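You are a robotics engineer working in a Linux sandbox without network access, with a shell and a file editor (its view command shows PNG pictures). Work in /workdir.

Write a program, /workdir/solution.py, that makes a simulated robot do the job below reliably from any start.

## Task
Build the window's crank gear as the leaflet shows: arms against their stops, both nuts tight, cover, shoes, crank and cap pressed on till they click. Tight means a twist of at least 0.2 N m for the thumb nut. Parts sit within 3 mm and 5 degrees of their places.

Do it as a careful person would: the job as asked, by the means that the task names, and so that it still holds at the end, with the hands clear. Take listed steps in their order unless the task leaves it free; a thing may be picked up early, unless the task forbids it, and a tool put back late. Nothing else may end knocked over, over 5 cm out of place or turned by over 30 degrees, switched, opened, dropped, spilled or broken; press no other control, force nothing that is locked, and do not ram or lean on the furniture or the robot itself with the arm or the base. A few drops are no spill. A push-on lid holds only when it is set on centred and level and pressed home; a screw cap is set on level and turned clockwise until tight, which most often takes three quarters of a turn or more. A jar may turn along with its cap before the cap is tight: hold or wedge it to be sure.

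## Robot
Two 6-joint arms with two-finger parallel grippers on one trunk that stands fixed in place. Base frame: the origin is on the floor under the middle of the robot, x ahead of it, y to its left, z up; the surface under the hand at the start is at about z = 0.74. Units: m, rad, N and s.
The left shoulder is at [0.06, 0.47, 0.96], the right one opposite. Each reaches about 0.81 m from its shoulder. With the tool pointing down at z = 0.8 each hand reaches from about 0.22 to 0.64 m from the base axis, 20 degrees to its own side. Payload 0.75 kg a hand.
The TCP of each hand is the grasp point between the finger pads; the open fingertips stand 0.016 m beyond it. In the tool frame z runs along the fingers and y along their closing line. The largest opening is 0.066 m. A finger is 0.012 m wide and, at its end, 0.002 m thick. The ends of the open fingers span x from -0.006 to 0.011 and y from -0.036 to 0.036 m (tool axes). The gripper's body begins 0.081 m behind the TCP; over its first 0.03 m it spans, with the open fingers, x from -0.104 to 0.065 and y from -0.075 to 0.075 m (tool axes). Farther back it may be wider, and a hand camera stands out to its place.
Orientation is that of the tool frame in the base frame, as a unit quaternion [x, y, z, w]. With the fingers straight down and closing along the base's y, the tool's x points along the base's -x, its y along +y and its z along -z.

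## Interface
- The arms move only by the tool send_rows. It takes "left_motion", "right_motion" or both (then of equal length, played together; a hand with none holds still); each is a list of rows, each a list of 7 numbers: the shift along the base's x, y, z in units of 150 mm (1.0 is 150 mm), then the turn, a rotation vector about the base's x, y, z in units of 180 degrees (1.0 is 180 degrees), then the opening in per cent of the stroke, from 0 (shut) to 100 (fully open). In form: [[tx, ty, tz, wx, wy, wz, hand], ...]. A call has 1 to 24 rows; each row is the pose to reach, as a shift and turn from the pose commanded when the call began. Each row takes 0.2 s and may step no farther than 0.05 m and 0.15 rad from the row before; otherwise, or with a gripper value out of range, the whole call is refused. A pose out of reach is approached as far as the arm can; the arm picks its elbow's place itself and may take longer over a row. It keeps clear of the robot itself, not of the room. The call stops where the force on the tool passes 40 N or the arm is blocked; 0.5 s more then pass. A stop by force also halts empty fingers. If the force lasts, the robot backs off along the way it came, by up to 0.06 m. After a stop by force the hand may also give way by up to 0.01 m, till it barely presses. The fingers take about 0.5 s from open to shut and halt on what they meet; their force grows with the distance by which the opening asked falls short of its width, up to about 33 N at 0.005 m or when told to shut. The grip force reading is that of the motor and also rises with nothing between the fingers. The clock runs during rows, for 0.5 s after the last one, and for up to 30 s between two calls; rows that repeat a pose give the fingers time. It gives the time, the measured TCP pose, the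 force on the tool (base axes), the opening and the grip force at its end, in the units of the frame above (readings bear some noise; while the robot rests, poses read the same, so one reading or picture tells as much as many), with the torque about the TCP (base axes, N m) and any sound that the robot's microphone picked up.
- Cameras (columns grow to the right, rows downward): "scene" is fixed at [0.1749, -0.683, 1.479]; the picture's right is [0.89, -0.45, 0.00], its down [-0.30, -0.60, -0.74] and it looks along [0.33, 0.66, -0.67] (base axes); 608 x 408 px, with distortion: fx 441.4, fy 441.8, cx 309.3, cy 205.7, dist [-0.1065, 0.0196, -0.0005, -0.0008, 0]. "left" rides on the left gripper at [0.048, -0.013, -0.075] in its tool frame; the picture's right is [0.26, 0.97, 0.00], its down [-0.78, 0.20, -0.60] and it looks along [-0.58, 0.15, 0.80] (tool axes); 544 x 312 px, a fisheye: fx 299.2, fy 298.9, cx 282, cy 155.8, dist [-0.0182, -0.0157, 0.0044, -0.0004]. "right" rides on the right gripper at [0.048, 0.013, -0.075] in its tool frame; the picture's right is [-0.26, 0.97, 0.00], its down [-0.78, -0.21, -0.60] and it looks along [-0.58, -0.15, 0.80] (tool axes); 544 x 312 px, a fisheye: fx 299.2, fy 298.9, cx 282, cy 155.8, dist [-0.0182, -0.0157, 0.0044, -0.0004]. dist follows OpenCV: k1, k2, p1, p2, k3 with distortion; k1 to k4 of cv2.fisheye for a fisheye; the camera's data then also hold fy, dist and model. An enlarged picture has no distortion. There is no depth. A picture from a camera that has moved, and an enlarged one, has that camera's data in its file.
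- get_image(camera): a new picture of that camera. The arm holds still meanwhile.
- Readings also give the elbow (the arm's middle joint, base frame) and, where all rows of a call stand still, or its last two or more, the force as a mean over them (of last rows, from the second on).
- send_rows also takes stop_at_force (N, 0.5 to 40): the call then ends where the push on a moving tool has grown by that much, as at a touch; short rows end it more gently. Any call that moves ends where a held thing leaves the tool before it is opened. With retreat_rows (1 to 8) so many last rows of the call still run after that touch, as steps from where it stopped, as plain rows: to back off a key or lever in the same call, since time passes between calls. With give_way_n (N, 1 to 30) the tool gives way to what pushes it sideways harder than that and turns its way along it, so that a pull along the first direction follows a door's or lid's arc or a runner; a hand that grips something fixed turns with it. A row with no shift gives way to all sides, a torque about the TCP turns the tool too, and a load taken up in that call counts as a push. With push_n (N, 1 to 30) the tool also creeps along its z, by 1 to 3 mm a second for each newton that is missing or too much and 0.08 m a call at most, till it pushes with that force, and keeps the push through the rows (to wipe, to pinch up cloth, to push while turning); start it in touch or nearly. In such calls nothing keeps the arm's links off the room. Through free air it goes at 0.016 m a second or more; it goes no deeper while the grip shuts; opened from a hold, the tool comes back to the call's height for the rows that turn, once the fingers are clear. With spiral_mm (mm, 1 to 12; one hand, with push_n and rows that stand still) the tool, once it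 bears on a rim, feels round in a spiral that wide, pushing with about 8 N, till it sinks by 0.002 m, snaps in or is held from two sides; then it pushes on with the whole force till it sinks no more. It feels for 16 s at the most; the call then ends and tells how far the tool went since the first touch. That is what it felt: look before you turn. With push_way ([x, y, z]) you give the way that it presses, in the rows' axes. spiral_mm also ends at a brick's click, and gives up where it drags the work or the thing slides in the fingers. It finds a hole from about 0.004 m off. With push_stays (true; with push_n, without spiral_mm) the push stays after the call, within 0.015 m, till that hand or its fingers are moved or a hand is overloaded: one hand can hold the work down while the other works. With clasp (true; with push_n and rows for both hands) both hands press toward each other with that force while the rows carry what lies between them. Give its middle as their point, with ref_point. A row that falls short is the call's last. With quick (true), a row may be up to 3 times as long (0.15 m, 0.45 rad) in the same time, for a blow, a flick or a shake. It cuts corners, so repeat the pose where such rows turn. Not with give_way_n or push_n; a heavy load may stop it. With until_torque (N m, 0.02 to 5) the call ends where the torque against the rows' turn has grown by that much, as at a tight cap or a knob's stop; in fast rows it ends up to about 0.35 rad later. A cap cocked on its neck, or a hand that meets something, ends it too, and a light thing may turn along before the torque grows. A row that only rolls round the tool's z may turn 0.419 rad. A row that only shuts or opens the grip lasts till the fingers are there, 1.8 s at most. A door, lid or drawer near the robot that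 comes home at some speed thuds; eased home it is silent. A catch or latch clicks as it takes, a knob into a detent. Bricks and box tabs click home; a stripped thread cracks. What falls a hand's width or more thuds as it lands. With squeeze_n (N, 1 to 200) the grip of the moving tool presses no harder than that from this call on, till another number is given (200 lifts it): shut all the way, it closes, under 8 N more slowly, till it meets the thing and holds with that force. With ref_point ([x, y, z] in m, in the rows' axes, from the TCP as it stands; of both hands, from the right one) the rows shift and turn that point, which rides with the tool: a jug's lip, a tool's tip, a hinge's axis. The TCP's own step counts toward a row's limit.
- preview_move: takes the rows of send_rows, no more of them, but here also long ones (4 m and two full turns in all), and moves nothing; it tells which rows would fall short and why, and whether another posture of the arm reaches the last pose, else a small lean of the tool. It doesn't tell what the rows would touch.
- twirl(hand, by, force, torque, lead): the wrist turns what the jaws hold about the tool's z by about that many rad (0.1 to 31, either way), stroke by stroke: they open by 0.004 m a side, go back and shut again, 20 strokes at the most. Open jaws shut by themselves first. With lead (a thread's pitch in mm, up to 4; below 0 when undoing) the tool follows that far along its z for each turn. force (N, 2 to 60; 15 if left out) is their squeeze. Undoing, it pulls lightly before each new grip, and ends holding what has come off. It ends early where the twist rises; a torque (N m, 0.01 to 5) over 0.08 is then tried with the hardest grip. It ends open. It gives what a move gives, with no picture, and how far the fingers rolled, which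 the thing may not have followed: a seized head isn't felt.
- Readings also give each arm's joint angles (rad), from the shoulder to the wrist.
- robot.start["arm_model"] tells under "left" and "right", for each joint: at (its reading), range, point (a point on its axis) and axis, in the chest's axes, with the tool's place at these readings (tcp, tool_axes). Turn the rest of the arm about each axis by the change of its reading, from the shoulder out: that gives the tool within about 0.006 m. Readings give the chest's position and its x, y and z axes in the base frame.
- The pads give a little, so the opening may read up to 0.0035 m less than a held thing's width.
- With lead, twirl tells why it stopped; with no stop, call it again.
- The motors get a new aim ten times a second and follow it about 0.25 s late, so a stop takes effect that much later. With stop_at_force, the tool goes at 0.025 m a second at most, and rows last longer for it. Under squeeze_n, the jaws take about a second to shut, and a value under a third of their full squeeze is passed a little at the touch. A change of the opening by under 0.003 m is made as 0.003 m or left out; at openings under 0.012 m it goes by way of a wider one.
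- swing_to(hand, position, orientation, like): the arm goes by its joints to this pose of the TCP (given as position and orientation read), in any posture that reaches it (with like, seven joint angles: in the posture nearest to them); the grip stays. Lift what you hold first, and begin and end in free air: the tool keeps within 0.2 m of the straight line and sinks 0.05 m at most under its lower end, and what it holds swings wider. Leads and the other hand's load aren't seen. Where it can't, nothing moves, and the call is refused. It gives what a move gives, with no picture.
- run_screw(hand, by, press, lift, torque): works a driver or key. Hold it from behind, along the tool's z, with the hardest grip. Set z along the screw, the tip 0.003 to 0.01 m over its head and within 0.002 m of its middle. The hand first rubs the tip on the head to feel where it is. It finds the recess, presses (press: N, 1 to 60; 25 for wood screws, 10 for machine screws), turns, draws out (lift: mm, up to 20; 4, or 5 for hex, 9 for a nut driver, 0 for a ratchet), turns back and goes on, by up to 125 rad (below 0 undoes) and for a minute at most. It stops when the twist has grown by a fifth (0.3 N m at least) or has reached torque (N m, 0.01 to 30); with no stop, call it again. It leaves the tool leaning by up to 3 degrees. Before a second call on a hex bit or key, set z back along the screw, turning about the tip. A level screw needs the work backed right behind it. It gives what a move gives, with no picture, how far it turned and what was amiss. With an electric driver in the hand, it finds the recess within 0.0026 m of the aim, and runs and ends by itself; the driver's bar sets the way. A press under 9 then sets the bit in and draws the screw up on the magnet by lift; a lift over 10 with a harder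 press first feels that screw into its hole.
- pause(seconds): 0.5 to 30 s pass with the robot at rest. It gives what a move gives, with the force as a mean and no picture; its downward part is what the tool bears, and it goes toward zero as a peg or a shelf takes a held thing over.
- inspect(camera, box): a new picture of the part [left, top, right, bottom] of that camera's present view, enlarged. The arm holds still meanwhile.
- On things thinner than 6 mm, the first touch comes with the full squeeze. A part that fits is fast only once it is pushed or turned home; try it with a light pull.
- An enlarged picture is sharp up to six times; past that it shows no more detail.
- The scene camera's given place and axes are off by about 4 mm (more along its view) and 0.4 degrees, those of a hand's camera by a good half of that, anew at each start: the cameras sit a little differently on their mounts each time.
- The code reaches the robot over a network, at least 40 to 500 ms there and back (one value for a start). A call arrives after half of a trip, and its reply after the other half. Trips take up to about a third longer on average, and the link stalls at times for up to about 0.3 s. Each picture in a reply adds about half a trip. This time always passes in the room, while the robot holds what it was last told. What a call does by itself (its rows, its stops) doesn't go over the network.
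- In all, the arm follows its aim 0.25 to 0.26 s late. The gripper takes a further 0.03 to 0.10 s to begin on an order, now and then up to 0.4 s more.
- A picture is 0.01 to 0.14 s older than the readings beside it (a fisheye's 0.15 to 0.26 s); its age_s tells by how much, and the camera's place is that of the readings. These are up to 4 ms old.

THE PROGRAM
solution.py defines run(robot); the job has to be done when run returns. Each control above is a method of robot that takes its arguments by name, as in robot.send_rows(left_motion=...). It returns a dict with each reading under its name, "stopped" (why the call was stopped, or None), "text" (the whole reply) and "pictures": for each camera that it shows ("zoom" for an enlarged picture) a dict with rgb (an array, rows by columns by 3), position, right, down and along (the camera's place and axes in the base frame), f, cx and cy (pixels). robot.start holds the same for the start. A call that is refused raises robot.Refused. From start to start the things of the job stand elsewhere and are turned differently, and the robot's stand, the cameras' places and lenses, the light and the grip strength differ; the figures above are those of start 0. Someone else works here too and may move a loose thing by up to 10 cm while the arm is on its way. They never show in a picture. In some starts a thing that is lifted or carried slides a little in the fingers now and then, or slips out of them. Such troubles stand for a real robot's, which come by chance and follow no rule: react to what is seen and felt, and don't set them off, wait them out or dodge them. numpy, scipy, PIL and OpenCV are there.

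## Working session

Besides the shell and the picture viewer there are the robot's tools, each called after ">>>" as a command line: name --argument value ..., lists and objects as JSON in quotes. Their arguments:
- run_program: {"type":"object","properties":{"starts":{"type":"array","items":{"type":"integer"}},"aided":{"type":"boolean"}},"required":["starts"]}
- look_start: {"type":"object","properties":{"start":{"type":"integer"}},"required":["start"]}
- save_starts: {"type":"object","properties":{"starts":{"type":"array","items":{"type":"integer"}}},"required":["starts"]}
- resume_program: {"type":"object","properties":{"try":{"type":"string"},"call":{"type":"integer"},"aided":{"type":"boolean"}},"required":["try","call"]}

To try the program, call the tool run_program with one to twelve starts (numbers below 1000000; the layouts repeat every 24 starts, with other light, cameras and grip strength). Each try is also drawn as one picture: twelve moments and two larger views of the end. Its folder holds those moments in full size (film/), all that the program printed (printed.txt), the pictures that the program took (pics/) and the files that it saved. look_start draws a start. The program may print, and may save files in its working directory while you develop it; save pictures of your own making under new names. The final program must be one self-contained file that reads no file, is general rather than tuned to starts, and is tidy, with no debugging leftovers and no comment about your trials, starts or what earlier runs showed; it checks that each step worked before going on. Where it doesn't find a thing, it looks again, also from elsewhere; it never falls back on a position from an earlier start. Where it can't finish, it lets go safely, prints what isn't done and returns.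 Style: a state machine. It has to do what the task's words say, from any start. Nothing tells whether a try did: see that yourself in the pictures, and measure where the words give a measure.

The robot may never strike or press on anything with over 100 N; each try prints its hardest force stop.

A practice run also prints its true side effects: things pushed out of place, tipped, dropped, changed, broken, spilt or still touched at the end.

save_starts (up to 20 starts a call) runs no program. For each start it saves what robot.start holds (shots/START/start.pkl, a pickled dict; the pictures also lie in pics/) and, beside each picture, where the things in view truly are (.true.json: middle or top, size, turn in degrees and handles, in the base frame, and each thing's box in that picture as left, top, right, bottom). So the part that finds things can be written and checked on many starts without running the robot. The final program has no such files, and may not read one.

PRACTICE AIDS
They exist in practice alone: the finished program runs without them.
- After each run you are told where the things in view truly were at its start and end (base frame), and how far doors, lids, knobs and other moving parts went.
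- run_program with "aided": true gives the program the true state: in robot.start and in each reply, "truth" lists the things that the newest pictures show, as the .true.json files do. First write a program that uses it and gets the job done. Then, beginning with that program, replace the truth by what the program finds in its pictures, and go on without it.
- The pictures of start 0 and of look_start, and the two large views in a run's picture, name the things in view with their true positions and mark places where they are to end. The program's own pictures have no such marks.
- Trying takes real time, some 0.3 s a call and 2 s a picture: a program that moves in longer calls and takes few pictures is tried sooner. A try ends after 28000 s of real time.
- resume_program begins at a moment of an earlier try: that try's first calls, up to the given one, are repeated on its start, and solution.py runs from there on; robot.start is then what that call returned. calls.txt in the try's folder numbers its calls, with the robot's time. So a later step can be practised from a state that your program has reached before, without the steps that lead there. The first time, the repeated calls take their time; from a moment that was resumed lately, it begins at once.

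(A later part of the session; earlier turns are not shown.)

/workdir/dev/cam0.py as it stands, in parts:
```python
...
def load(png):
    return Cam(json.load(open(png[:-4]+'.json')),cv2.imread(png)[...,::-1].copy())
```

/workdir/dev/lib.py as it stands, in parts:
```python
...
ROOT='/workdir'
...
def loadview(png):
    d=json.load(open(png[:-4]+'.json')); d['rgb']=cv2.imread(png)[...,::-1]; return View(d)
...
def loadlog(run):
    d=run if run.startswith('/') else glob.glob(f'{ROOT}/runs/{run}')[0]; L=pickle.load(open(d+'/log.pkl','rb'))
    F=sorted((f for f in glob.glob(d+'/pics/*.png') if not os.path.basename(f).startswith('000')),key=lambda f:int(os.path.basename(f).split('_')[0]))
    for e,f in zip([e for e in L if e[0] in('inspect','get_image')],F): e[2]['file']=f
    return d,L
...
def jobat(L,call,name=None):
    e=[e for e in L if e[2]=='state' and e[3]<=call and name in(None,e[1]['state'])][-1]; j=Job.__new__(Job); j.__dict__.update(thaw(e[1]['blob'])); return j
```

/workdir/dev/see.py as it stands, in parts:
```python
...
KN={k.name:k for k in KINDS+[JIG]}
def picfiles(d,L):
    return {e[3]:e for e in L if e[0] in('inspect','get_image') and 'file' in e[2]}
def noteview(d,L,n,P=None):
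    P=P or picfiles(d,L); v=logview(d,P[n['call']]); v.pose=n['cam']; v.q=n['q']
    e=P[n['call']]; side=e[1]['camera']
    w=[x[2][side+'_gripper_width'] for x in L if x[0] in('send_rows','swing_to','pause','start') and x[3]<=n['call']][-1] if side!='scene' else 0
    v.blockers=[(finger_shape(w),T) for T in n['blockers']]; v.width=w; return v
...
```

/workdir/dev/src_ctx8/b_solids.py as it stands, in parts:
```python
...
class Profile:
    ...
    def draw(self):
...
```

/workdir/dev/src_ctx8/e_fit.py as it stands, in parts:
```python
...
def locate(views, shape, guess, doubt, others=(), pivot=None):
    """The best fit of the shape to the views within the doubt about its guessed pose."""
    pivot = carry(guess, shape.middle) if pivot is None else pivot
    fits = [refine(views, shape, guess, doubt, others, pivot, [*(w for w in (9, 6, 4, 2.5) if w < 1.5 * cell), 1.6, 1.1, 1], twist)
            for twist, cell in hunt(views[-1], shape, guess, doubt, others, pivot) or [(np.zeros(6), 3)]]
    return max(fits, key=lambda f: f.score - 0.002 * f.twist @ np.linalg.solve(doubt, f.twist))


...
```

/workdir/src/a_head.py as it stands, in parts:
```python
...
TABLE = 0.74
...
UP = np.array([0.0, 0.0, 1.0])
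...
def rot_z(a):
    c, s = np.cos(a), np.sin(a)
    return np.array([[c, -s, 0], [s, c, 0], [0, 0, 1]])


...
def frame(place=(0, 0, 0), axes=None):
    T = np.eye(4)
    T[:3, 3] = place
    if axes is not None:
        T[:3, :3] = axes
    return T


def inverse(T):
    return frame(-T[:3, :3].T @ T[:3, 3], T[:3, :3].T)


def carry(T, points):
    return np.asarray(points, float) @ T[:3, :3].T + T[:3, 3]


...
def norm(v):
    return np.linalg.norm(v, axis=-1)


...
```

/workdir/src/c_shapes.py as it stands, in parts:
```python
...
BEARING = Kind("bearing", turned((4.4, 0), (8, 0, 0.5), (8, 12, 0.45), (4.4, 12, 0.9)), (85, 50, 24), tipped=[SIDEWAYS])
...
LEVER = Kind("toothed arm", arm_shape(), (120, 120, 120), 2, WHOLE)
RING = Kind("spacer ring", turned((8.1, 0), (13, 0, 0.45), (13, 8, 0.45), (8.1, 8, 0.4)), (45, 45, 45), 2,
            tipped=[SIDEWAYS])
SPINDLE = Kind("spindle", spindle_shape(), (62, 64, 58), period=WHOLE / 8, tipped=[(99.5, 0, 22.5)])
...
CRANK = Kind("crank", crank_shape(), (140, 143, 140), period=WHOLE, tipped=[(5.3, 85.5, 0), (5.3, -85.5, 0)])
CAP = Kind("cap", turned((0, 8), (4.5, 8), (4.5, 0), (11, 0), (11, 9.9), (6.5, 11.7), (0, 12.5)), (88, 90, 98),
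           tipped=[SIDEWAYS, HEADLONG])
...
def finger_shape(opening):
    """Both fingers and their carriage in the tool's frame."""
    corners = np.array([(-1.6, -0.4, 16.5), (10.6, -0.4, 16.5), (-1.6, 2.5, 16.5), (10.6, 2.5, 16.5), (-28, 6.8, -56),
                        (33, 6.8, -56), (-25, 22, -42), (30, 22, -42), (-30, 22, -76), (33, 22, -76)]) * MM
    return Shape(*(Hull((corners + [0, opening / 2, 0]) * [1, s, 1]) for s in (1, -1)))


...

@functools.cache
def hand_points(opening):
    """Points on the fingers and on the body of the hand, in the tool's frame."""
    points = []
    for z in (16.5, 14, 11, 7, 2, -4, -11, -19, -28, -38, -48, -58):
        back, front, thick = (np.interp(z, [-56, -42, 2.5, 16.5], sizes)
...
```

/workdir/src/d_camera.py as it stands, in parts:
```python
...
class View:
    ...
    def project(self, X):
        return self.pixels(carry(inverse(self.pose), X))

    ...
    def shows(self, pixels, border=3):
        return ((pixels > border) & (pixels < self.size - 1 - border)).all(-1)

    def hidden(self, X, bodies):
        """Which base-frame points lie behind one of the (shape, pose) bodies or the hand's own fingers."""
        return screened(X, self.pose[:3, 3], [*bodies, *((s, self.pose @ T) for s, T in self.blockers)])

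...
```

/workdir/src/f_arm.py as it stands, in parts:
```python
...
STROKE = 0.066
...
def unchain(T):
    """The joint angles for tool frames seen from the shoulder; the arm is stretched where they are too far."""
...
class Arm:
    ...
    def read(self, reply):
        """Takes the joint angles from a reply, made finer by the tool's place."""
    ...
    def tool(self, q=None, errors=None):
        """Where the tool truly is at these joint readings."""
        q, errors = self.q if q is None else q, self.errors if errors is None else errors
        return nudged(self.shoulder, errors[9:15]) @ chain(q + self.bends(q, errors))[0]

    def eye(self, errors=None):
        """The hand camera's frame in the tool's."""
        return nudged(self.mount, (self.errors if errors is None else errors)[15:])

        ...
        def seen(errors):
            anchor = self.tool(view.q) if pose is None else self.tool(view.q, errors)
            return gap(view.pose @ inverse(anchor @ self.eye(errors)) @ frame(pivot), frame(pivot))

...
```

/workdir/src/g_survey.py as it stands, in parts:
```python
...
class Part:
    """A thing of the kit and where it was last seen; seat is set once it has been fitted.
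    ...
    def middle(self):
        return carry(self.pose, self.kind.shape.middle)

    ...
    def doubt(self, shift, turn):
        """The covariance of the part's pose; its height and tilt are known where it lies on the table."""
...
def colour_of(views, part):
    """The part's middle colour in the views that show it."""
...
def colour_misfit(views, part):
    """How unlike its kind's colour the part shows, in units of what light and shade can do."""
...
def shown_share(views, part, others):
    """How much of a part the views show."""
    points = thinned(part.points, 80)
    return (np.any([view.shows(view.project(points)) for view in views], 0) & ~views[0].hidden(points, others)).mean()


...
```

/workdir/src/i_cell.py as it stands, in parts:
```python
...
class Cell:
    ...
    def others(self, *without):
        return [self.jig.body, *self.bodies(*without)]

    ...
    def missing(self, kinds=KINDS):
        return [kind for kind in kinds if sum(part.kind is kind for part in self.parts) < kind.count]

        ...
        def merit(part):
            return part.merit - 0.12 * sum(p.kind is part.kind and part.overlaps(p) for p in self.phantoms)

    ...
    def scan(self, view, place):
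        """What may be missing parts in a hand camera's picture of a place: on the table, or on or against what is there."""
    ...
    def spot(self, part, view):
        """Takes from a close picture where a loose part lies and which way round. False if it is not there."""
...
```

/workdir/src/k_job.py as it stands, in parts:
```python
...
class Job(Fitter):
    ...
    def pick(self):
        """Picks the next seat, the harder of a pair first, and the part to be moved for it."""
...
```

```bash
cd /workdir/dev && cat > a_tmp.py <<'EOF'
from see import *
import resource
d,L=loadlog('024_start34'); P=picfiles(d,L)
print([ (e[0],e[2] if e[0]=='note' else '',e[3]) for e in L[-4:]])
j=jobat(L,10**6); print(j.finds,[ (f.kind.name,f.middle.round(3),f.pose[:3,2].round(2)) for f in j.finds])
print(len(P),max(P)); print(sorted(os.listdir(d+'/pics'))[-4:])
EOF
python a_tmp.py; tail -5 ../runs/024_start34/calls.txt; ls -la ../runs/024_start34 ../runs/024_start35 | head -30; cat rec.py
```

```text
[('note', 'sight', 579), ('note', 'check', 579), ('note', 'state', 579), ('note', 'state', 579)]
[] []
154 579
['643_right.json', '643_right.png', '645_right.json', '645_right.png']
600 1312.0 s send_rows
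601 1314.7 s send_rows
602 1314.8 s get_image
603 1348.3 s send_rows
604 1348.4 s get_image
../runs/024_start34:
total 7544
drwxr-xr-x  4 agent agent    4096 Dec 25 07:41 .
drwxr-xr-x 79 agent agent    4096 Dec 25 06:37 ..
-rw-r--r--  1 agent agent   13307 Jan  1  1970 calls.txt
drwxr-xr-x  2 agent agent    4096 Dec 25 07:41 film
-rw-r--r--  1 agent agent 1523244 Jan  1  1970 film.png
-rw-r--r--  1 agent agent 6000482 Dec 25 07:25 log.pkl
-rw-r--r--  1 agent agent   26127 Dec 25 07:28 notes.txt
drwxr-xr-x  2 agent agent   12288 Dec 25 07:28 pics
-rw-r--r--  1 agent agent     319 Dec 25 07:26 printed.txt
-rw-r--r--  1 agent agent  120642 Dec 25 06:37 solution.py

../runs/024_start35:
total 10596
drwxr-xr-x  4 agent agent    4096 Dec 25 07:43 .
drwxr-xr-x 79 agent agent    4096 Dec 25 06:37 ..
-rw-r--r--  1 agent agent   22688 Jan  1  1970 calls.txt
drwxr-xr-x  2 agent agent    4096 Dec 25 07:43 film
-rw-r--r--  1 agent agent 1514858 Jan  1  1970 film.png
-rw-r--r--  1 agent agent 9094796 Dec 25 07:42 log.pkl
-rw-r--r--  1 agent agent   46821 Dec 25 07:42 notes.txt
drwxr-xr-x  2 agent agent   20480 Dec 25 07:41 pics
-rw-r--r--  1 agent agent     518 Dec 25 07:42 printed.txt
-rw-r--r--  1 agent agent  120642 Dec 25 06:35 solution.py


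import pickle, time, traceback, os, io
LOG = []
def strip(r):
    r = dict(r)
    if r.get('pictures'): r['pictures'] = {k: {a: b for a, b in p.items() if a != 'rgb'} for k, p in r['pictures'].items()}
    return r
class Rec:
    n = 0; pics = 0; clock = 0; truth = None
    def __init__(s, robot): s.robot = robot; s.start = robot.start; s.Refused = robot.Refused; LOG.append(('start', {}, strip(robot.start), 0))
    def __getattr__(s, n):
        f = getattr(s.robot, n)
        def g(**kw):
            r = f(**kw); Rec.n += 1; LOG.append((n, kw, strip(r), Rec.n)); Rec.clock = r.get('clock', Rec.clock)
            if n not in ('get_image','inspect') and (r.get('stopped') or extra(r)): note('event', text=str(extra(r))[:110])
            return r
        return g
_vi = View.__init__
def _vinit(s, p): _vi(s, p); s.call = Rec.n
View.__init__ = _vinit
def fmt(v):
    if isinstance(v, np.ndarray): return '[' + ' '.join(f'{x:.1f}' for x in v.ravel() * (1e3 if np.abs(v).max(initial=0) < .5 else 1)) + ']'
    if isinstance(v, float): return f'{v*1e3:.1f}m' if abs(v) < .1 else f'{v:.2f}'
    return str(v)
def note(tag, view=None, items=(), **kw):
    line = f'{Rec.n} {Rec.clock:.0f}s {tag} ' + ' '.join(f'{k}={fmt(v)}' for k, v in kw.items() if v is not None)
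    with open('notes.txt', 'a') as f: f.write(line + '\n')
    if view is not None: kw.update(call=view.call, cam=view.pose.copy(), q=getattr(view, 'q', None), items=[(k.name, p.copy()) for k, p in items], blockers=[T for _, T in view.blockers])
    LOG.append(('note', kw, tag, Rec.n))
def save(): pickle.dump(LOG, open('log.pkl', 'wb'))
def extra(r): return [l for l in r['text'].splitlines() if not l.startswith(('left_','right_','clock','chest','left joints','right joints','stops so far','truth'))] or None
def all_grasps(): return [g for k in KINDS for g in grasps_of(k)] + [g for k in (SHOE, CRANK, CAP) for g in presses_of(k)] + [g for k in (LEVER, CRANK) for g in nudges_of(k)]
class Freezer(pickle.Pickler):
    def persistent_id(s, o):
        if isinstance(o, Kind): return ('kind', o.name)
        if isinstance(o, Rec): return ('robot', 0)
        if isinstance(o, Grasp): return ('grasp', (o.kind.name, o.pose.tolist(), o.width, o.opening))
        if isinstance(o, type) and globals().get(o.__name__) is o and o.__module__ == Part.__module__: return ('class', o.__name__)
def thaw(blob, robot=None):
    class U(pickle.Unpickler):
        def persistent_load(s, k):
            t, v = k
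            if t == 'grasp': return min((g for g in all_grasps() if g.kind.name == v[0]), key=lambda g: np.abs(g.pose - v[1]).sum() + abs(g.width - v[2]) + abs(g.opening - v[3]))
            return robot if t == 'robot' else globals()[v] if t == 'class' else next(k for k in KINDS + [JIG] if k.name == v)
    return U(io.BytesIO(blob)).load()
def checkpoint(job, state):
    b = io.BytesIO(); Freezer(b).dump({k: v for k, v in job.__dict__.items() if k != 'begin'})
    LOG.append(('note', dict(state=state.__name__, blob=b.getvalue()), 'state', Rec.n))
    with open('notes.txt', 'a') as f: f.write(f'{Rec.n} @{state.__name__}\n')
    if state.__name__ == 'pick': save()
RESUME = None
def devrun(robot):
    try:
        if RESUME:
            run, call, name = RESUME; L = pickle.load(open(f'/workdir/runs/{run}/log.pkl', 'rb')); d = [e[1] for e in L if e[2] == 'state' and e[3] == call and e[1]['state'] == name][0]
            first = dict(L[0][2]); first['pictures'] = {k: dict(p, rgb=np.zeros((408, 608, 3) if k == 'scene' else (312, 544, 3), np.uint8)) for k, p in first['pictures'].items()}
            robot.start = first; Rec.n = call
            job = Job(robot); job.__dict__.update(thaw(d['blob'], robot)); job.begin = getattr(job, name)
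        else: job = Job(robot)
        globals()['JOB'] = job
        job.run()
    except Exception: note('EXC', t=traceback.format_exc()); print(traceback.format_exc()[-500:])
    finally: save()
```

```bash
dmesg 2>/dev/null | tail -8 | cut -c1-220; grep -c . /tmp/ps.log; grep -n -E "^Mem|UTC|^[0-9]{2}:[0-9]{2}" /tmp/ps.log | awk 'NR%1==0' | sed -n '1,4p'; grep -E "^Mem" /tmp/ps.log | awk '{print $3}' | sort -n | tail -3; ps aux | grep -v grep | grep -E "ps.log|sleep|while" | head -3
```

```text
858
1:03:44:13
2:Mem:            3984         369        3467          13         377        3615
7:03:46:13
8:Mem:            3984        1292        2541          13         379        2692
2959
3021
3222
agent     6706  0.0  0.0   5260  2064 ?        S    03:44   0:00 sh -c while true; do date +%T; free -m | sed -n 2p; ps -eo pcpu,rss,cmd --sort=-rss | head -4 | cut -c1-100; sleep 120; done
agent    10186  0.0  0.0   7696  3396 ?        S    08:28   0:00 sleep 120
```

```bash
cd /workdir/dev && cat > a_tmp.py <<'EOF'
from see import *
import resource
resource.setrlimit(resource.RLIMIT_AS,(3*2**30,3*2**30))
d,L=loadlog('024_start34')
j=jobat(L,10**6); sp=[p for p in j.parts if p.kind is SPINDLE][0]; j.parts.remove(sp); arm=j.arms[1]; j.busy=arm
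j.seat=next(s for s in j.seats if not s.done)
def pic(n):
    v=loadview(f'{d}/pics/{n}_right.png'); arm.q=v.q=unchain(inverse(arm.shoulder)@v.pose@inverse(arm.mount)); v.pose=arm.tool()@arm.eye(); v.blockers=[(finger_shape(STROKE),inverse(arm.eye()))]; return v
def mem(s): print(s,f'{time.time()-t0:.0f}s',resource.getrusage(0).ru_maxrss//1024,'MB',flush=True)
t0=time.time(); v=pic(643); F=j.scan(v,np.array([0.426,0.015,0.75])); mem('scan'); print([(f.merit.round(2),f.middle.round(3),f.pose[:3,2].round(2)) for f in F])
v2=pic(645); f=F[0]; ok=j.spot(f,v2); mem(f'spot {ok}'); print(f.middle,f.pose[:3,2])
cv2.imwrite('/tmp/m.png',np.hstack([draw(v,[p.body for p in F[:1]],1.3),draw(v2,[f.body],1.3)]))
G=j.scan(v2,f.middle); mem('scan2')
j.parts.append(f); print(j.pick()); mem('pick')
EOF
timeout 500 python a_tmp.py 2>&1 | tail -12 | cut -c1-250
```

```text
  File "/workdir/dev/a_tmp.py", line 13, in <module>
    G=j.scan(v2,f.middle); mem('scan2')
  File "/workdir/src/i_cell.py", line 168, in scan
    found += recognise(plan, kind, ways, lay, bodies, room)
             ~~~~~~~~~^^^^^^^^^^^^^^^^^^^^^^^^^^^^^^^^^^^^^
  File "/workdir/src/g_survey.py", line 188, in recognise
    laid = (part for candidate in plan.candidates(kind, rest, room) for part in lay(candidate))
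                                  ~~~~~~~~~~~~~~~^^^^^^^^^^^^^^^^^^
  File "/workdir/src/g_survey.py", line 146, in candidates
    score = cv2.matchTemplate(window, stencil, cv2.TM_CCORR) * free
            ~~~~~~~~~~~~~~~~~^^^^^^^^^^^^^^^^^^^^^^^^^^^^^^^
cv2.error: std::bad_alloc
```

View /tmp/m.png

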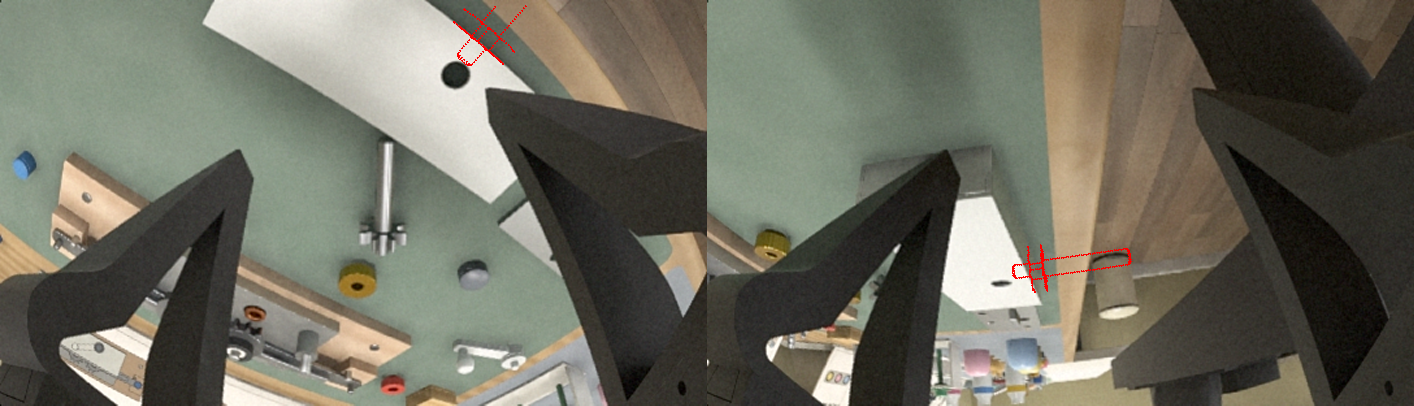

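```bash
cd /workdir && cd dev && cat > mkbench.py <<'EOF'
"""mkbench.py RUNGLOB.. : collects views taken while a part was missing -> /workdir/dev/bench.pkl (run, call, kind, true centre, tilt, place)"""
from see import *
KEY={'bearing':'bearing','bushing':'bushing','toothed arm':' arm','spacer ring':'ring','spindle':'pinion','top plate':'plate','thumb nut':'nut','collar':'collar','shoe':'shoe','cover':'cover','crank':'crank'}
B=[]
for d in sorted(sum((glob.glob(f'{ROOT}/runs/{g}') for g in sys.argv[1:]),[])):
    d,L=loadlog(d); P=picfiles(d,L); seen=collections.Counter()
    for e in L:
        if e[0]=='note' and e[2]=='scan':
            j=jobat(L,e[3]-1); miss=j.missing(); tr=P[e[3]][2].get('truth') or []
            for k in miss:
                if k is CAP: continue
                c=[t for t in tr if KEY[k.name] in t['name'] and not (k is BEARING and 'ring' in t['name'] and 'bearing' not in t['name']) and not (k is RING and 'bearing' in t['name']) and not any(p.kind is k and norm(p.middle-t['centre'])<0.02 for p in j.parts)]
                for t in c[:1]:
                    v=noteview(d,L,e[1],P); c=np.array(t['centre']); key=(k.name,tuple((c*50).round()))
                    if v.shows(v.project(c),12) and not v.hidden(c[None]+UP*0.003,j.others())[0] and seen[key]<3:
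                        seen[key]+=1; place=j.finds[0].middle if j.finds else j.leads[0][0]
                        if np.abs(place-c)[:2].max()<0.15: B.append((os.path.basename(d),e[3],k.name,c,t.get('tilt',0) or 0,place))
pickle.dump(B,open('bench.pkl','wb')); print(len(B)); print(' '.join(f'{b[0][9:]}:{b[1]}:{b[2][-4:]}:t{b[4]}' for b in B))
EOF
python mkbench.py '024*'; grep -n "name" ../shots/0/pics/*scene*.true.json | head -0; python - <<'EOF'
import json,glob
f=glob.glob('/workdir/shots/0/**/*scene*.true.json',recursive=True)[0]
t=json.load(open(f)); t=t['things'] if isinstance(t,dict) else t
print([x['name'] for x in t])
EOF
```

```text
58
0:67:ring:t90 0:75:ring:t90 0:255:hing:t102 25:40:ring:t0 25:367:ring:t0 26:96:hing:t180 26:141:hing:t180 3:30:ring:t0 3:64:ring:t0 3:184:hing:t39 3:256: arm:t7 3:320: arm:t0 3:467:ndle:t0 3:469:ndle:t0 3:471:ndle:t0 30:109:hing:t25 30:173:hing:t0 30:338:ring:t151 30:377:ring:t151 30:385:ring:t151 30:415:ring:t90 30:421:ring:t90 30:427:ring:t90 32:54:ring:t90 32:68:ring:t90 32:70:ring:t90 32:124:ring:t0 33:164:hing:t102 34:32:ring:t0 34:67: arm:t0 34:96:ring:t90 34:228:hing:t0 34:245:hing:t0 34:372: arm:t0 34:391: arm:t0 34:423: arm:t0 34:507:ring:t0 35:47: arm:t0 35:268: arm:t0 35:358:ring:t0 35:787: nut:t0 35:981:over:t0 35:987:over:t0 35:993:over:t0 5:158: arm:t179 5:223: arm:t179 52:119:hing:t0 52:264:ring:t31 52:390:late:t0 52:418:late:t0 7:66:ring:t0 7:131:hing:t0 7:240: arm:t0 7:332: arm:t0 7:414:ring:t0 7:420:ring:t0 7:426:ring:t0 7:432:ring:t0
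['pivot bushing', 'toothed window arm', 'spacer ring', 'pivot bushing', 'toothed window arm', 'spacer ring', 'bronze foot bearing', 'pinion spindle', 'gear top plate', 'spindle collar', 'track shoe', 'thumb nut', 'track shoe', 'thumb nut', 'gear cover', 'spare window crank']
```

```bash
cd /workdir/dev && cat > bench.py <<'EOF'
"""bench.py [filter..] : reruns scan on the benchmark views"""
from see import *
import multiprocessing as mp
cv2.setNumThreads(1)
@functools.lru_cache(2)
def log(run): d,L=loadlog(run); return d,L,picfiles(d,L)
def case(b):
    run,call,kn,c,tilt,place=b
    if call==602 and run.endswith('34'):
        d,L,P=log(run); j=jobat(L,10**6); j.parts.remove([p for p in j.parts if p.kind is SPINDLE][0]); arm=j.arms[1]
        v=loadview(f'{d}/pics/643_right.png'); arm.q=v.q=unchain(inverse(arm.shoulder)@v.pose@inverse(arm.mount)); v.pose=arm.tool()@arm.eye(); v.blockers=[(finger_shape(STROKE),inverse(arm.eye()))]
    else:
        d,L,P=log(run); e=[e for e in L if e[0]=='note' and e[2]=='scan' and e[3]==call][0]; j=jobat(L,call-1); v=noteview(d,L,e[1],P)
    j.phantoms=[]; j.lost=getattr(j,'lost',None); return j,v
def tilt_of(p): return np.degrees(np.arccos(p.pose[2,2].clip(-1,1)))
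def right(p,b):
    k=KN[b[2]]; t=tilt_of(p); dt=min(abs(t-b[4]),abs(180-t-b[4]) if k not in (LEVER,SPINDLE,CRANK) else 999)
    return p.kind is k and norm(p.middle-b[3])<(0.009 if k.shape.radius<0.03 else 0.016) and dt<20
def one(b):
    j,v=case(b); t=time.time(); n=len(j.parts); F=j.scan(v,b[5]); t=time.time()-t
    r=[i for i,p in enumerate(F) if right(p,b)]
    return b,r[0] if r else -1,[(round(float(p.merit),2),p.kind.name[-3:],round(tilt_of(p)),round(norm(p.middle-b[3])*1e3)) for p in F],t,n-len(j.parts)
def cases():
    B=pickle.load(open('bench.pkl','rb'))+[('024_start34',602,'spindle',np.array([0.389,-0.004,0.751]),99,np.array([0.426,0.015,0.75]))]
    return [b for b in B if not(b[2]=='toothed arm' and b[4]>100)]
if __name__=='__main__':
    B=[b for b in cases() if not sys.argv[1:] or any(a==f'{b[0][9:]}:{b[1]}' or a==b[2][-4:] for a in sys.argv[1:])]
    with mp.Pool(2) as p: R=p.map(one,B,chunksize=2)
    for b,r,F,t,gone in R:
        if r!=0 or gone or len(B)<15: print(f'{b[0][9:]}:{b[1]} {b[2][-6:]} t{b[4]} rank {r} {t:.0f}s gone{gone}',' '.join(f'{m}{k}/t{t}/{d}' for m,k,t,d in F))
    print('first',sum(r[1]==0 for r in R),'listed',sum(r[1]>=0 for r in R),'of',len(R),'time',round(np.mean([r[3] for r in R]),1))
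    print('true',sorted(r[2][r[1]][0] for r in R if r[1]>=0))
EOF
export OMP_NUM_THREADS=1; time python bench.py
```

```text
25:367 r ring t0 rank -1 5s gone0 0.61ing/t67/138 0.58ing/t66/85 0.5ing/t0/10 0.45ing/t59/71
26:96 ushing t180 rank -1 33s gone0 0.7ing/t178/10
26:141 ushing t180 rank -1 50s gone0 0.6ing/t179/13 0.53ing/t114/8 0.51ing/t75/22 0.51ing/t95/86
3:30 r ring t0 rank -1 33s gone0 0.74ing/t0/12 0.56cap/t0/66 0.52cap/t90/32 0.49cap/t151/34
3:64 earing t0 rank -1 7s gone0 0.67ing/t0/13
3:184 ushing t39 rank -1 26s gone0 0.61ing/t126/16 0.59ing/t124/72 0.56ing/t129/32 0.47ing/t66/164
3:467 pindle t0 rank -1 47s gone0 0.57dle/t90/31 0.54dle/t11/18 0.49dle/t105/32 0.48dle/t94/52
3:469 pindle t0 rank -1 78s gone0 
3:471 pindle t0 rank -1 65s gone0 
30:109 ushing t25 rank -1 15s gone0 0.63ing/t15/19 0.61ing/t152/28 0.55ing/t117/68
30:173 ushing t0 rank -1 13s gone0 0.91ing/t0/13 0.54ing/t106/200 0.53ing/t62/130 0.52ing/t78/189
30:338 r ring t151 rank -1 8s gone0 0.66ing/t43/10 0.5ing/t29/13
30:377 r ring t151 rank -1 9s gone0 0.63ing/t27/13
30:385 r ring t151 rank -1 8s gone0 0.66ing/t26/13 0.51ing/t48/20
30:415 r ring t90 rank -1 9s gone0 0.84ing/t90/11
30:421 r ring t90 rank -1 9s gone0 0.87ing/t90/13
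30:427 r ring t90 rank -1 9s gone0 0.81ing/t90/9 0.45ing/t93/126
32:54 earing t90 rank -1 19s gone0 0.48ing/t87/19
32:68 earing t90 rank -1 19s gone0 0.54ing/t90/24 0.52ing/t6/14
32:70 earing t90 rank -1 24s gone0 0.48ing/t48/27
32:124 r ring t0 rank -1 10s gone0 0.65ing/t41/14 0.49ing/t15/147 0.46ing/t89/142
34:67 ed arm t0 rank 1 3s gone0 0.65arm/t0/103 0.56arm/t0/6
34:602 pindle t99 rank 1 59s gone0 0.5dle/t91/131 0.46dle/t99/5
first 34 listed 36 of 57 time 15.8
true [0.46, 0.56, 0.56, 0.57, 0.59, 0.59, 0.59, 0.6, 0.6, 0.61, 0.62, 0.63, 0.63, 0.65, 0.65, 0.68, 0.7, 0.72, 0.72, 0.73, 0.75, 0.76, 0.76, 0.76, 0.76, 0.79, 0.79, 0.8, 0.8, 0.8, 0.81, 0.81, 0.82, 0.82, 0.89, 0.9]
real	8m2.899s
user	14m52.509s
sys	0m0.979s
```

```bash
cd /workdir/dev && python - <<'EOF'
import re
s=open('bench.py').read()
s=s.replace("def tilt_of","""@functools.cache
def offset(run):
    d,L,P=log(run); j=jobat(L,[e[3] for e in L if e[2]=='state' and e[1]['state']=='choose'][0]); T=np.array([t['centre'] for t in L[0][2]['truth']])
    return np.median([p.middle-T[norm(T-p.middle).argmin()] for p in j.parts if p.kind.shape.radius<0.03],0)*[1,1,0]
def tilt_of""")
s=s.replace("j,v=case(b); t=time.time()","j,v=case(b); b=(*b[:3],b[3]+offset(b[0]),*b[4:]); t=time.time()")
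s=s.replace("if k not in (LEVER,SPINDLE,CRANK) else 999","if k not in (LEVER,SPINDLE,CRANK) else 999").replace("and b[4]>100)]","and b[4]>100) and not (b[2]=='spindle' and b[4]==0)]")
open('bench.py','w').write(s)
EOF
cat > a_tmp.py <<'EOF'
from bench import *
b=cases()[-1]; j,v=case(b); print(offset(b[0]))
ims=[]
for yaw in (-.5,-.6,-.7,2.5):
  for spin in (0,):
    pose=frame(axes=rot_z(yaw))@SPINDLE.rests[1]; pose=frame(np.r_[(b[3]+offset(b[0])-carry(pose,SPINDLE.shape.middle))[:2],TABLE])@pose
    p=Part(SPINDLE,pose); f=locate([v],SPINDLE.shape,pose,p.doubt(.005,.3),j.others()); q=Part(SPINDLE,f.pose)
    print(yaw,round(f.score,2),f.count,colour_of([v],q),round(colour_misfit([v],q),2),round(shown_share([v],q,j.others()),2)); ims.append(draw(v,[q.body],4,(q.middle,330,480)))
cv2.imwrite('/tmp/m.png',np.hstack(ims))
EOF
python a_tmp.py
```

```text
[-0. -0.  0.]
-0.5 0.22 308 [88.58 99.82 86.02] 0.8 1.0
-0.6 0.26 309 [90.29 99.78 86.61] 0.81 1.0
-0.7 0.26 309 [ 90.26 100.07  86.81] 0.81 1.0
2.5 0.33 270 [87.12 96.69 83.77] 0.75 0.9
```

View /tmp/m.png

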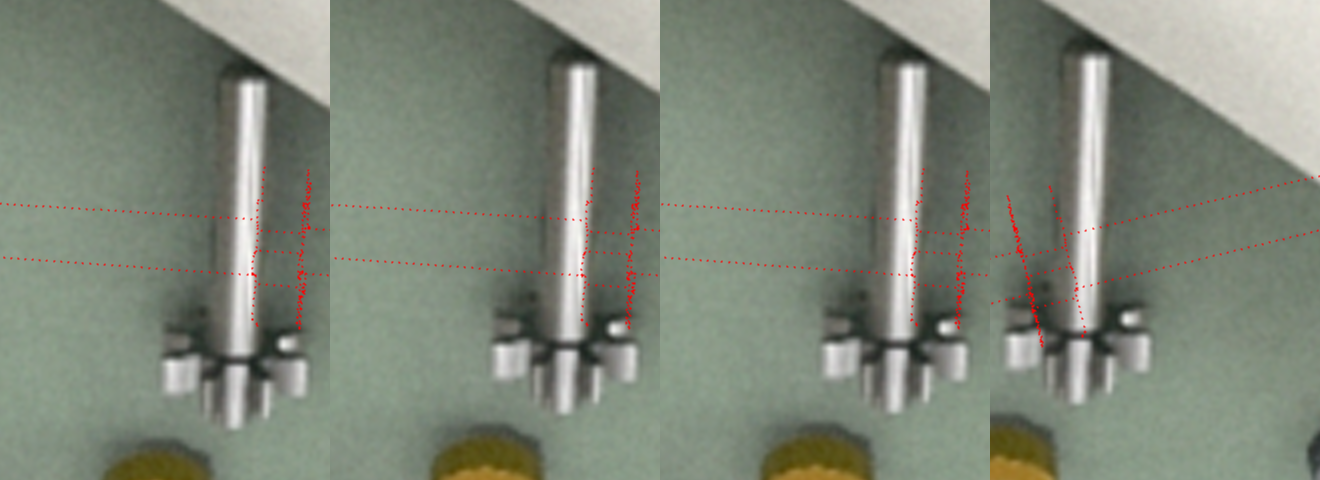

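```bash
cd /workdir/dev && sed -i 's/for yaw in (-.5,-.6,-.7,2.5):/for yaw in (-2.2,-2.3):/; s/for spin in (0,):/for spin in (0,22.5):/; s/@SPINDLE.rests\[1\]/@SPINDLE.lying(99.5,0,spin)/' a_tmp.py && python a_tmp.py; sed -n 1,118p ../src/b_solids.py
```

```text
[-0. -0.  0.]
-2.2 0.62 278 [101.51  99.9   94.78] 0.93 0.95
-2.2 0.59 267 [99.39 99.58 93.46] 0.9 0.92
-2.3 0.62 277 [104.97 103.96  97.94] 0.99 0.95
-2.3 0.59 267 [99.38 99.5  93.8 ] 0.9 0.92


# ---------------------------------------------------------------- solids

SPACING = 1.37 * MM


def spread(length, least=1):
    count = max(least, int(length / SPACING + 0.5))
    return (np.arange(count) + 0.5) / count


def circle_edge(x, y, z, radius):
    a = 2 * np.pi * spread(2 * np.pi * radius, 16)
    c, s, zero = np.cos(a), np.sin(a), 0 * a
    return np.c_[x + radius * c, y + radius * s, z + zero], np.c_[-s, c, zero]


def line_edge(a, b):
    a, b = np.asarray(a, float), np.asarray(b, float)
    t = spread(norm(b - a))[:, None]
    return a + t * (b - a), unit(b - a) + 0 * t


def corner_angles(outline):
    d = unit(np.roll(outline, -1, 0) - outline)
    return np.arccos(np.clip((d * np.roll(d, 1, 0)).sum(1), -1, 1))


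class Profile:
    """Signed distance to a flat outline with round holes, kept as a grid."""

    def __init__(self, outline, holes=()):
        self.outline, self.holes, self.grid = outline, holes, None

    def draw(self):
        self.low = self.outline.min(0) - 6 * MM
        span = self.outline.max(0) + 6 * MM - self.low
        self.cell = max(0.1 * MM, np.sqrt(span.prod() / 3e5))
        mask = np.zeros((span / self.cell).astype(int)[::-1] + 1, np.uint8)
        cv2.fillPoly(mask, [np.round((self.outline - self.low) / self.cell * 16).astype(np.int32)], 1, shift=4)
        for x, y, r in self.holes:
            centre = np.round((np.array([x, y]) - self.low) / self.cell * 16).astype(int)
            cv2.circle(mask, tuple(map(int, centre)), int(r / self.cell * 16), 0, -1, shift=4)
        outside, inside = (cv2.distanceTransform(m, cv2.DIST_L2, 5) for m in (1 - mask, mask))
        self.grid = (outside - np.maximum(inside - 1, 0)) * self.cell

    def distance(self, u, v):
        if self.grid is None:
            self.draw()
        i, j = (v - self.low[1]) / self.cell, (u - self.low[0]) / self.cell
        ci, cj = np.clip(i, 0, self.grid.shape[0] - 1), np.clip(j, 0, self.grid.shape[1] - 1)
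        return self.grid[(ci + 0.5).astype(int), (cj + 0.5).astype(int)] + np.hypot(i - ci, j - cj) * self.cell


class Prism:
    """An anticlockwise outline (mm) with round holes, drawn out along z and chamfered at the top."""

    def __init__(self, outline, z0, z1, holes=(), chamfer=0):
        self.outline, self.chamfer = np.array(outline, float) * MM, chamfer * MM
        self.z0, self.z1, self.holes = z0 * MM, z1 * MM, np.array(holes, float).reshape(-1, 3) * MM
        self.low, self.high = np.r_[self.outline.min(0), self.z0], np.r_[self.outline.max(0), self.z1]
        self.profile = Profile(self.outline, self.holes)
        edges = []
        for a, b, bend in zip(self.outline, np.roll(self.outline, -1, 0), corner_angles(self.outline)):
            edges += [line_edge([*a, z], [*b, z]) for z in (self.z0, self.z1 - self.chamfer)]
            if chamfer:
                along = self.chamfer * unit(b - a)
                inward = np.array([-along[1], along[0]])
                edges.append(line_edge([*(a + inward + along), self.z1], [*(b + inward - along), self.z1]))
            if bend > 1.2 and z1 - z0 > 3:
                edges.append(line_edge([*a, self.z0], [*a, self.z1 - self.chamfer]))
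        edges += [circle_edge(x, y, z, r) for x, y, r in self.holes for z in (self.z0, self.z1)]
        self.creases = [np.vstack(e) for e in zip(*edges)]

    def distance(self, X):
        a = self.profile.distance(X[..., 0], X[..., 1])
        b = np.maximum(self.z0 - X[..., 2], X[..., 2] - self.z1)
        square = np.minimum(np.maximum(a, b), 0) + np.hypot(np.maximum(a, 0), np.maximum(b, 0))
        return np.maximum(square, (a + X[..., 2] - self.z1 + self.chamfer) / np.sqrt(2))

    def edges(self, eye):
        return self.creases


class Lathe:
    """A section of (radius, z) corners (mm), turned about an upright axis."""

    def __init__(self, section, x=0, y=0):
        self.section, self.centre = np.array(section, float) * MM, np.array([x, y, 0]) * MM
        r, z = self.section.T
        self.low = self.centre + [-r.max(), -r.max(), z.min()]
        self.high = self.centre + [r.max(), r.max(), z.max()]
        self.profile = Profile(np.c_[np.where(r > 0, r, -r.max()), z])
        edges = [circle_edge(*self.centre[:2], b, a)
                 for a, b, bend in zip(r, z, corner_angles(self.section)) if a > 0 and bend > 0.6]
        self.creases = [np.vstack(e) for e in zip(*edges)]

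    def distance(self, X):
        return self.profile.distance(np.hypot(X[..., 0] - self.centre[0], X[..., 1] - self.centre[1]), X[..., 2])

    def edges(self, eye):
        """Creases, and the lines along which the walls turn away from the eye."""
        edges, eye = [self.creases], eye - self.centre
        away, bearing = np.hypot(*eye[:2]), np.arctan2(eye[1], eye[0])
        for (r0, z0), (r1, z1) in zip(self.section[:-1], self.section[1:]):
            if z1 - z0 > 0.9 * MM:
                cosine = (r0 + (r1 - r0) / (z1 - z0) * (eye[2] - z0)) / (away + 1e-9)
                for side in (1, -1) if abs(cosine) < 0.95 else ():
                    a = bearing + side * np.arccos(cosine)
                    out = np.array([np.cos(a), np.sin(a), 0])
                    edges.append(line_edge(self.centre + r0 * out + z0 * UP, self.centre + r1 * out + z1 * UP))
        return [np.vstack(e) for e in zip(*edges)]


class Hull:
    """A convex body that hides things but is not itself looked for."""
```

View /tmp/m.png

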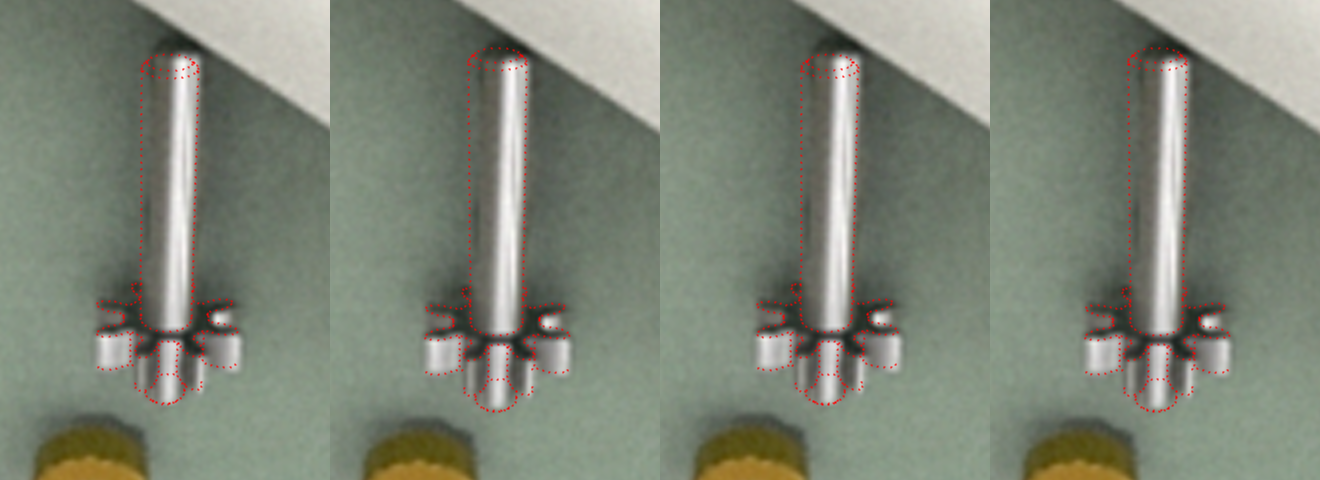

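```bash
cd /workdir && python dev/brief.py '024_start3[45]' '024_start52' | cut -c1-210; awk '$1>=955 && $1<=1100' runs/024_start35/notes.txt | grep -v "@" | cut -c1-150 | head -40
```

```text
## 024_start34
 <18 survey n=12>
75 354s bearing r0.7 L24 . <91 SETBACK what the right hand held has slipped out>
100 403s bearing r2.7m0 L15 ..v0.2 
131 461s bearing r8.2 L-4 .ppppppppv4.8  chk0.73[0.4 -3.4 6.4 -0.0]
221 615s bushing l3.9 L-3  <223 SETBACK the bushing is not under the hand>
235 655s bushing r2.4 L35  <240 SETBACK the bushing is not under the hand>
249 691s bushing r2.6 L30 .ppv-0.2  chk0.65[0.4 1.2 10.6 0.0]
293 757s bushing r2.1 L24 .pv0.3  chk0.62[0.3 11.6 -1.2 0.0]
329 814s hed arm r1.3m0 L0. .v-0.6 
357 871s hed arm l7.5 L23  <367 SETBACK the toothed arm is not under the hand>
376 914s hed arm l8.7 L34  <386 SETBACK the toothed arm is not under the hand>
395 962s hed arm l8.9 L29 . <408 SETBACK the toothed arm does not sit in the fingers a>v-20.0 
427 1029s hed arm l9.3 L35 ..pv1.1  chk0.66[0.7 -0.7 9.4 14.4]
468 1102s hed arm r2.0 L24 .pv0.5  chk0.64[-0.7 9.4 -27.8 -2.4] <503 SETBACK the spacer ring is not where it was>
511 1178s er ring r2.1 L30 .pv0.4  chk0.74[0.3 1.9 1.1 0.0]
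542 1225s er ring r2.8 L35 .ppv-0.1  chk0.75[0.5 -6.1 5.5 0.0]
582 1288s spindle r0.5 L23 . <597 SETBACK what the right hand held has slipped out>
## 024_start35
 <17 survey n=16>
51 271s collar l2.7m0 L40 .v0.9 
89 354s bearing r4.6 L40 .pppv5.1  chk0.75[0.4 4.3 6.3 -0.0]
134 442s bushing l2.3 L30 ..pv-0.1  chk0.71[0.7 3.1 -3.6 0.0]
175 512s bushing l2.7 L24 .pv0.7  chk0.67[0.5 -20.1 9.1 0.0]
211 577s hed arm l8.3 L29 .pv-0.1  chk0.69[0.3 -2.2 1.3 -27.9]
247 656s hed arm r0.4m0 L0. . <263 SETBACK what the right hand held has slipped out>
272 715s hed arm r0.5m0 L9. .v0.5 
300 777s hed arm l1.1 L30 .pv0.8  chk0.67[-0.4 -8.7 1.7 18.6]
337 850s er ring r4.7 L39 . <353 SETBACK what the right hand held has slipped out>
362 901s er ring r5.6 L35 .pv0.1  chk0.73[0.5 -3.3 6.3 -0.0]
394 957s er ring r4.2m0 L34 ....v0.2 
437 1045s er ring l1.8 L24 .pv-0.1  chk0.75[0.5 3.6 10.4 0.0]
468 1095s spindle l0.1 L16 .pv0.9  chk0.78[-1.2 11.3 10.4 5.6]
499 1150s p plate l5.8 L23 .pv24.6 pv-0.7  chk0.74[-0.6 -9.1 -11.2 -4.0]
544 1231s umb nut l1.3 L30 ..pv8.6  chk0.78[0.2 -15.4 2.0 0.0].... chk0.81[0.2 -11.6 -9.4 -0.0]
766 1762s umb nut l0.5 L10 . <782 SETBACK what the left hand held has slipped out>
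791 1817s umb nut l0.7 L17 .pv8.2  chk0.79[0.2 -10.7 -8.2 -0.0].... chk0.79[0.1 14.5 4.6 0.0]
910 2131s collar l0.5 L16 .pv17.3 pv0.4  chk0.83[0.0 -11.3 -11.1 0.0]
954 2205s cover l1.6 L24 . <970 SETBACK what the left hand held has slipped out> chk0.58[-2.9 -26.7 -4.6 12.6]
975 2244s cover l1.6 L29  <977 SETBACK the cover is not under the hand> <983 SETBACK there is no way to take the cover to its plac> <989 SETBACK there is no way to take the cover to its plac> <995 SETBACK there
## 024_start52
 <19 survey n=17>
31 93s bearing r0.2 L17 .pv5.2  chk0.75[0.3 4.4 -1.8 0.0]
62 144s bushing r1.8 L24 .pv-0.6  chk0.67[0.8 7.6 -7.0 -0.0]
98 204s bushing r1.6 L17 . <114 SETBACK what the right hand held has slipped out>
123 267s bushing r1.8 L24 .pv-0.6  chk0.70[0.4 10.6 -11.2 -0.0]
159 331s hed arm r6.1 L35 .pv-0.6  chk0.66[0.5 -4.9 -6.2 24.5]
194 402s hed arm r0.7 L17 .pv-0.7  chk0.68[0.7 -0.8 -4.2 -15.2]
241 497s er ring r3.2 L9. . <259 SETBACK what the right hand held has slipped out>
268 580s er ring r3.1 L-2 ...pv0.0  chk0.68[0.1 5.2 7.1 -0.0]
309 651s er ring r1.0 L30 .. <330 SETBACK what the right hand held has slipped out> chk0.71[0.5 -11.9 10.8 -0.0]
337 706s spindle l3.8 L39 .pv0.7  chk0.66[0.7 7.4 2.9 0.0]
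371 775s p plate r2.8 L34 . <383 event ['stopped in row 7 (right hand): the held thi> <384 SETBACK what the right hand held has slipped out>
397 840s p plate r3.6 L40 . <413 SETBACK what the right hand held has slipped out>
422 886s p plate r4.5 L35 .pv27.5 pv-1.1  chk0.74[-0.0 -0.6 23.7 -6.4]
467 962s umb nut r1.0 L24 .pv7.4  chk0.77[0.1 6.8 4.7 -0.0]... chk0.74[-0.1 -18.4 14.4 -0.0]
613 1323s umb nut r0.8 L10 .pv7.5  chk0.78[0.1 -6.7 23.8 -0.0].. chk0.78[0.1 -1.5 -13.6 -0.0]
712 1587s collar r0.6 L17 . <728 event ['heard: thud']> <728 SETBACK what the right hand held has slipped out> <734 SETBACK there is no way to take the collar to its pla> <758 survey n=16> <767 SETBACK there is
956 2209s take score=0.96 twist=[0.0 -0.3 0.2 1.7 -1.4 0.6] swell=0.1m
958 2211s take score=0.95 twist=[-0.0 -0.5 0.4 1.8 -1.9 -0.1] swell=0.2m
964 2222s take score=0.95 twist=[-0.1 -0.3 0.5 1.7 -1.5 -0.2] swell=0.2m
964 2222s landed miss=[-1.4 0.6 0.6]
965 2224s closed width=[58.3] want=59.0m
967 2226s study score=0.93 twist=[0.0 -0.7 0.2 -4.4 0.6 -4.5] lscore=0.93 width=[58.3]
968 2230s DROP at=[21.5 67.8 128.6]
970 2234s SETBACK text=what the left hand held has slipped out
973 2239s sight score=0.86 twist=[0.0 -0.2 -0.4 0.4 0.8 -0.1] count=231
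973 2239s check score=0.58 twist=[-1.1 0.1 -2.9 -26.7 -4.6 12.6] misfit=0.31
975 2244s spot score=0.63 twist=[-16.3 -0.5 -2.9 27.8 -71.7 -29.1] misfit=1.40 ev=[131, 135] flip=False
975 2244s ===== kind=cover moves=[('left', 1.6)] lean=29.91
977 2248s take score=0.29 twist=[3.6 0.6 1.3 102.2 -134.7 29.6] swell=0.1m
977 2248s SETBACK text=the cover is not under the hand
981 2255s scan found=[('cover', 0.56), ('cover', 0.45), ('cover', 0.43)]
983 2283s spot score=0.79 twist=[0.5 -0.2 -0.0 0.7 0.7 -1.9] misfit=0.50 ev=[219, 196] flip=False
983 2283s SETBACK text=there is no way to take the cover to its place
987 2294s scan found=[('cover', 0.75)]
989 2302s spot score=0.78 twist=[0.2 -0.1 -0.3 0.0 0.1 -1.0] misfit=0.50 ev=[215, 193] flip=False
989 2302s SETBACK text=there is no way to take the cover to its place
993 2312s scan found=[('cover', 0.76)]
995 2320s spot score=0.77 twist=[0.0 -0.4 -0.4 0.3 0.4 0.3] misfit=0.61 ev=[211, 189] flip=False
995 2320s SETBACK text=there is no way to take the cover to its place
999 2330s scan found=[('cover', 0.74)]
1001 2337s spot score=0.78 twist=[0.2 0.5 -0.4 0.7 0.1 0.7] misfit=0.55 ev=[217, 192] flip=False
1001 2337s SETBACK text=there is no way to take the cover to its place
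1005 2347s scan found=[('cover', 0.73)]
1007 2355s spot score=0.77 twist=[-0.2 -0.1 -0.2 0.4 0.4 0.5] misfit=0.48 ev=[210, 185] flip=False
1007 2355s SETBACK text=there is no way to take the cover to its place
```

```bash
cd /workdir && awk '($1>=219 && $1<=250)||($1>=352 && $1<=410)' runs/024_start34/notes.txt | grep -E "take|spot|SETB|study|landed|closed" | cut -c1-150; cd dev; python see.py 024_start34 221:spot 223:take 235:spot 240:take 357:spot 367:take 386:take 408:study s=1.6 w=340 h=300 c=4
```

```text
221 615s spot score=0.80 twist=[-0.7 -11.4 4.1 -2.6 56.1 5.4] misfit=1.07 ev=[83, 47] flip=False
223 618s take score=0.19 twist=[-2.2 0.4 -2.5 -5.3 103.8 10.9] swell=-1.7m
223 618s SETBACK text=the bushing is not under the hand
230 638s spot score=0.86 twist=[1.1 -0.5 -0.4 -2.3 1.6 -0.0] misfit=1.24 ev=[96, 13] flip=False
235 655s spot score=0.87 twist=[0.6 1.2 0.1 -0.2 -1.7 -0.0] misfit=0.16 ev=[101, 12] flip=False
238 660s take score=0.86 twist=[0.5 0.4 0.2 -3.5 -3.0 -0.0] swell=-0.0m
240 662s take score=0.11 twist=[0.5 1.2 0.1 0.6 -0.1 0.0] swell=-0.3m
240 662s SETBACK text=the bushing is not under the hand
247 685s spot score=0.86 twist=[0.6 0.2 -0.2 1.7 -1.1 0.0] misfit=0.51 ev=[97, 11] flip=False
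249 691s spot score=0.85 twist=[0.6 0.0 -0.2 0.1 -2.7 -0.0] misfit=0.29 ev=[96, 8] flip=False
357 871s spot score=0.72 twist=[-1.4 -1.0 0.4 1.6 -3.6 2.5] misfit=0.74 ev=[183] flip=False
360 878s take score=0.84 twist=[0.0 -0.5 -0.5 -1.0 0.3 -0.3] swell=-0.9m
362 880s take score=0.73 twist=[0.3 -0.4 -0.0 -2.1 1.7 -0.8] swell=-0.2m
367 887s take score=0 twist=[0.0 0.0 0.0 0.0 0.0 0.0] swell=0.0m
367 887s SETBACK text=the toothed arm is not under the hand
374 907s spot score=0.67 twist=[-0.2 -0.3 -0.2 -0.6 -3.4 -0.7] misfit=0.68 ev=[162] flip=False
376 914s spot score=0.72 twist=[0.5 0.4 0.1 2.3 -2.4 -0.5] misfit=0.73 ev=[184] flip=False
379 921s take score=0.77 twist=[0.1 -1.4 -0.8 -0.6 0.2 -2.2] swell=-1.7m
381 923s take score=0.80 twist=[0.2 -0.5 0.3 0.3 -0.1 -8.3] swell=-0.0m
386 930s take score=0.39 twist=[0.7 -1.0 -0.0 -3.3 -0.3 -4.5] swell=-0.5m
386 930s SETBACK text=the toothed arm is not under the hand
393 954s spot score=0.72 twist=[-0.3 0.1 -0.2 -0.3 -2.6 1.2] misfit=0.79 ev=[186] flip=False
395 962s spot score=0.71 twist=[0.4 0.1 0.2 3.0 -2.5 -1.2] misfit=1.00 ev=[181] flip=False
398 968s take score=0.83 twist=[0.4 -1.7 -1.1 1.4 0.0 -3.3] swell=-2.1m
400 970s take score=0.71 twist=[0.4 0.2 0.4 -4.6 2.6 0.1] swell=0.3m
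405 977s take score=0.54 twist=[1.0 -0.9 -0.4 -0.1 1.2 -1.6] swell=-0.7m
405 977s landed miss=[-2.1 0.3 0.4]
406 978s closed width=[7.2] want=8.0m
408 980s study score=0.25 twist=[0.3 0.2 0.3 -21.2 -4.6 -3.7] lscore=0.25 width=[7.2]
408 980s SETBACK text=the toothed arm does not sit in the fingers as it should
```

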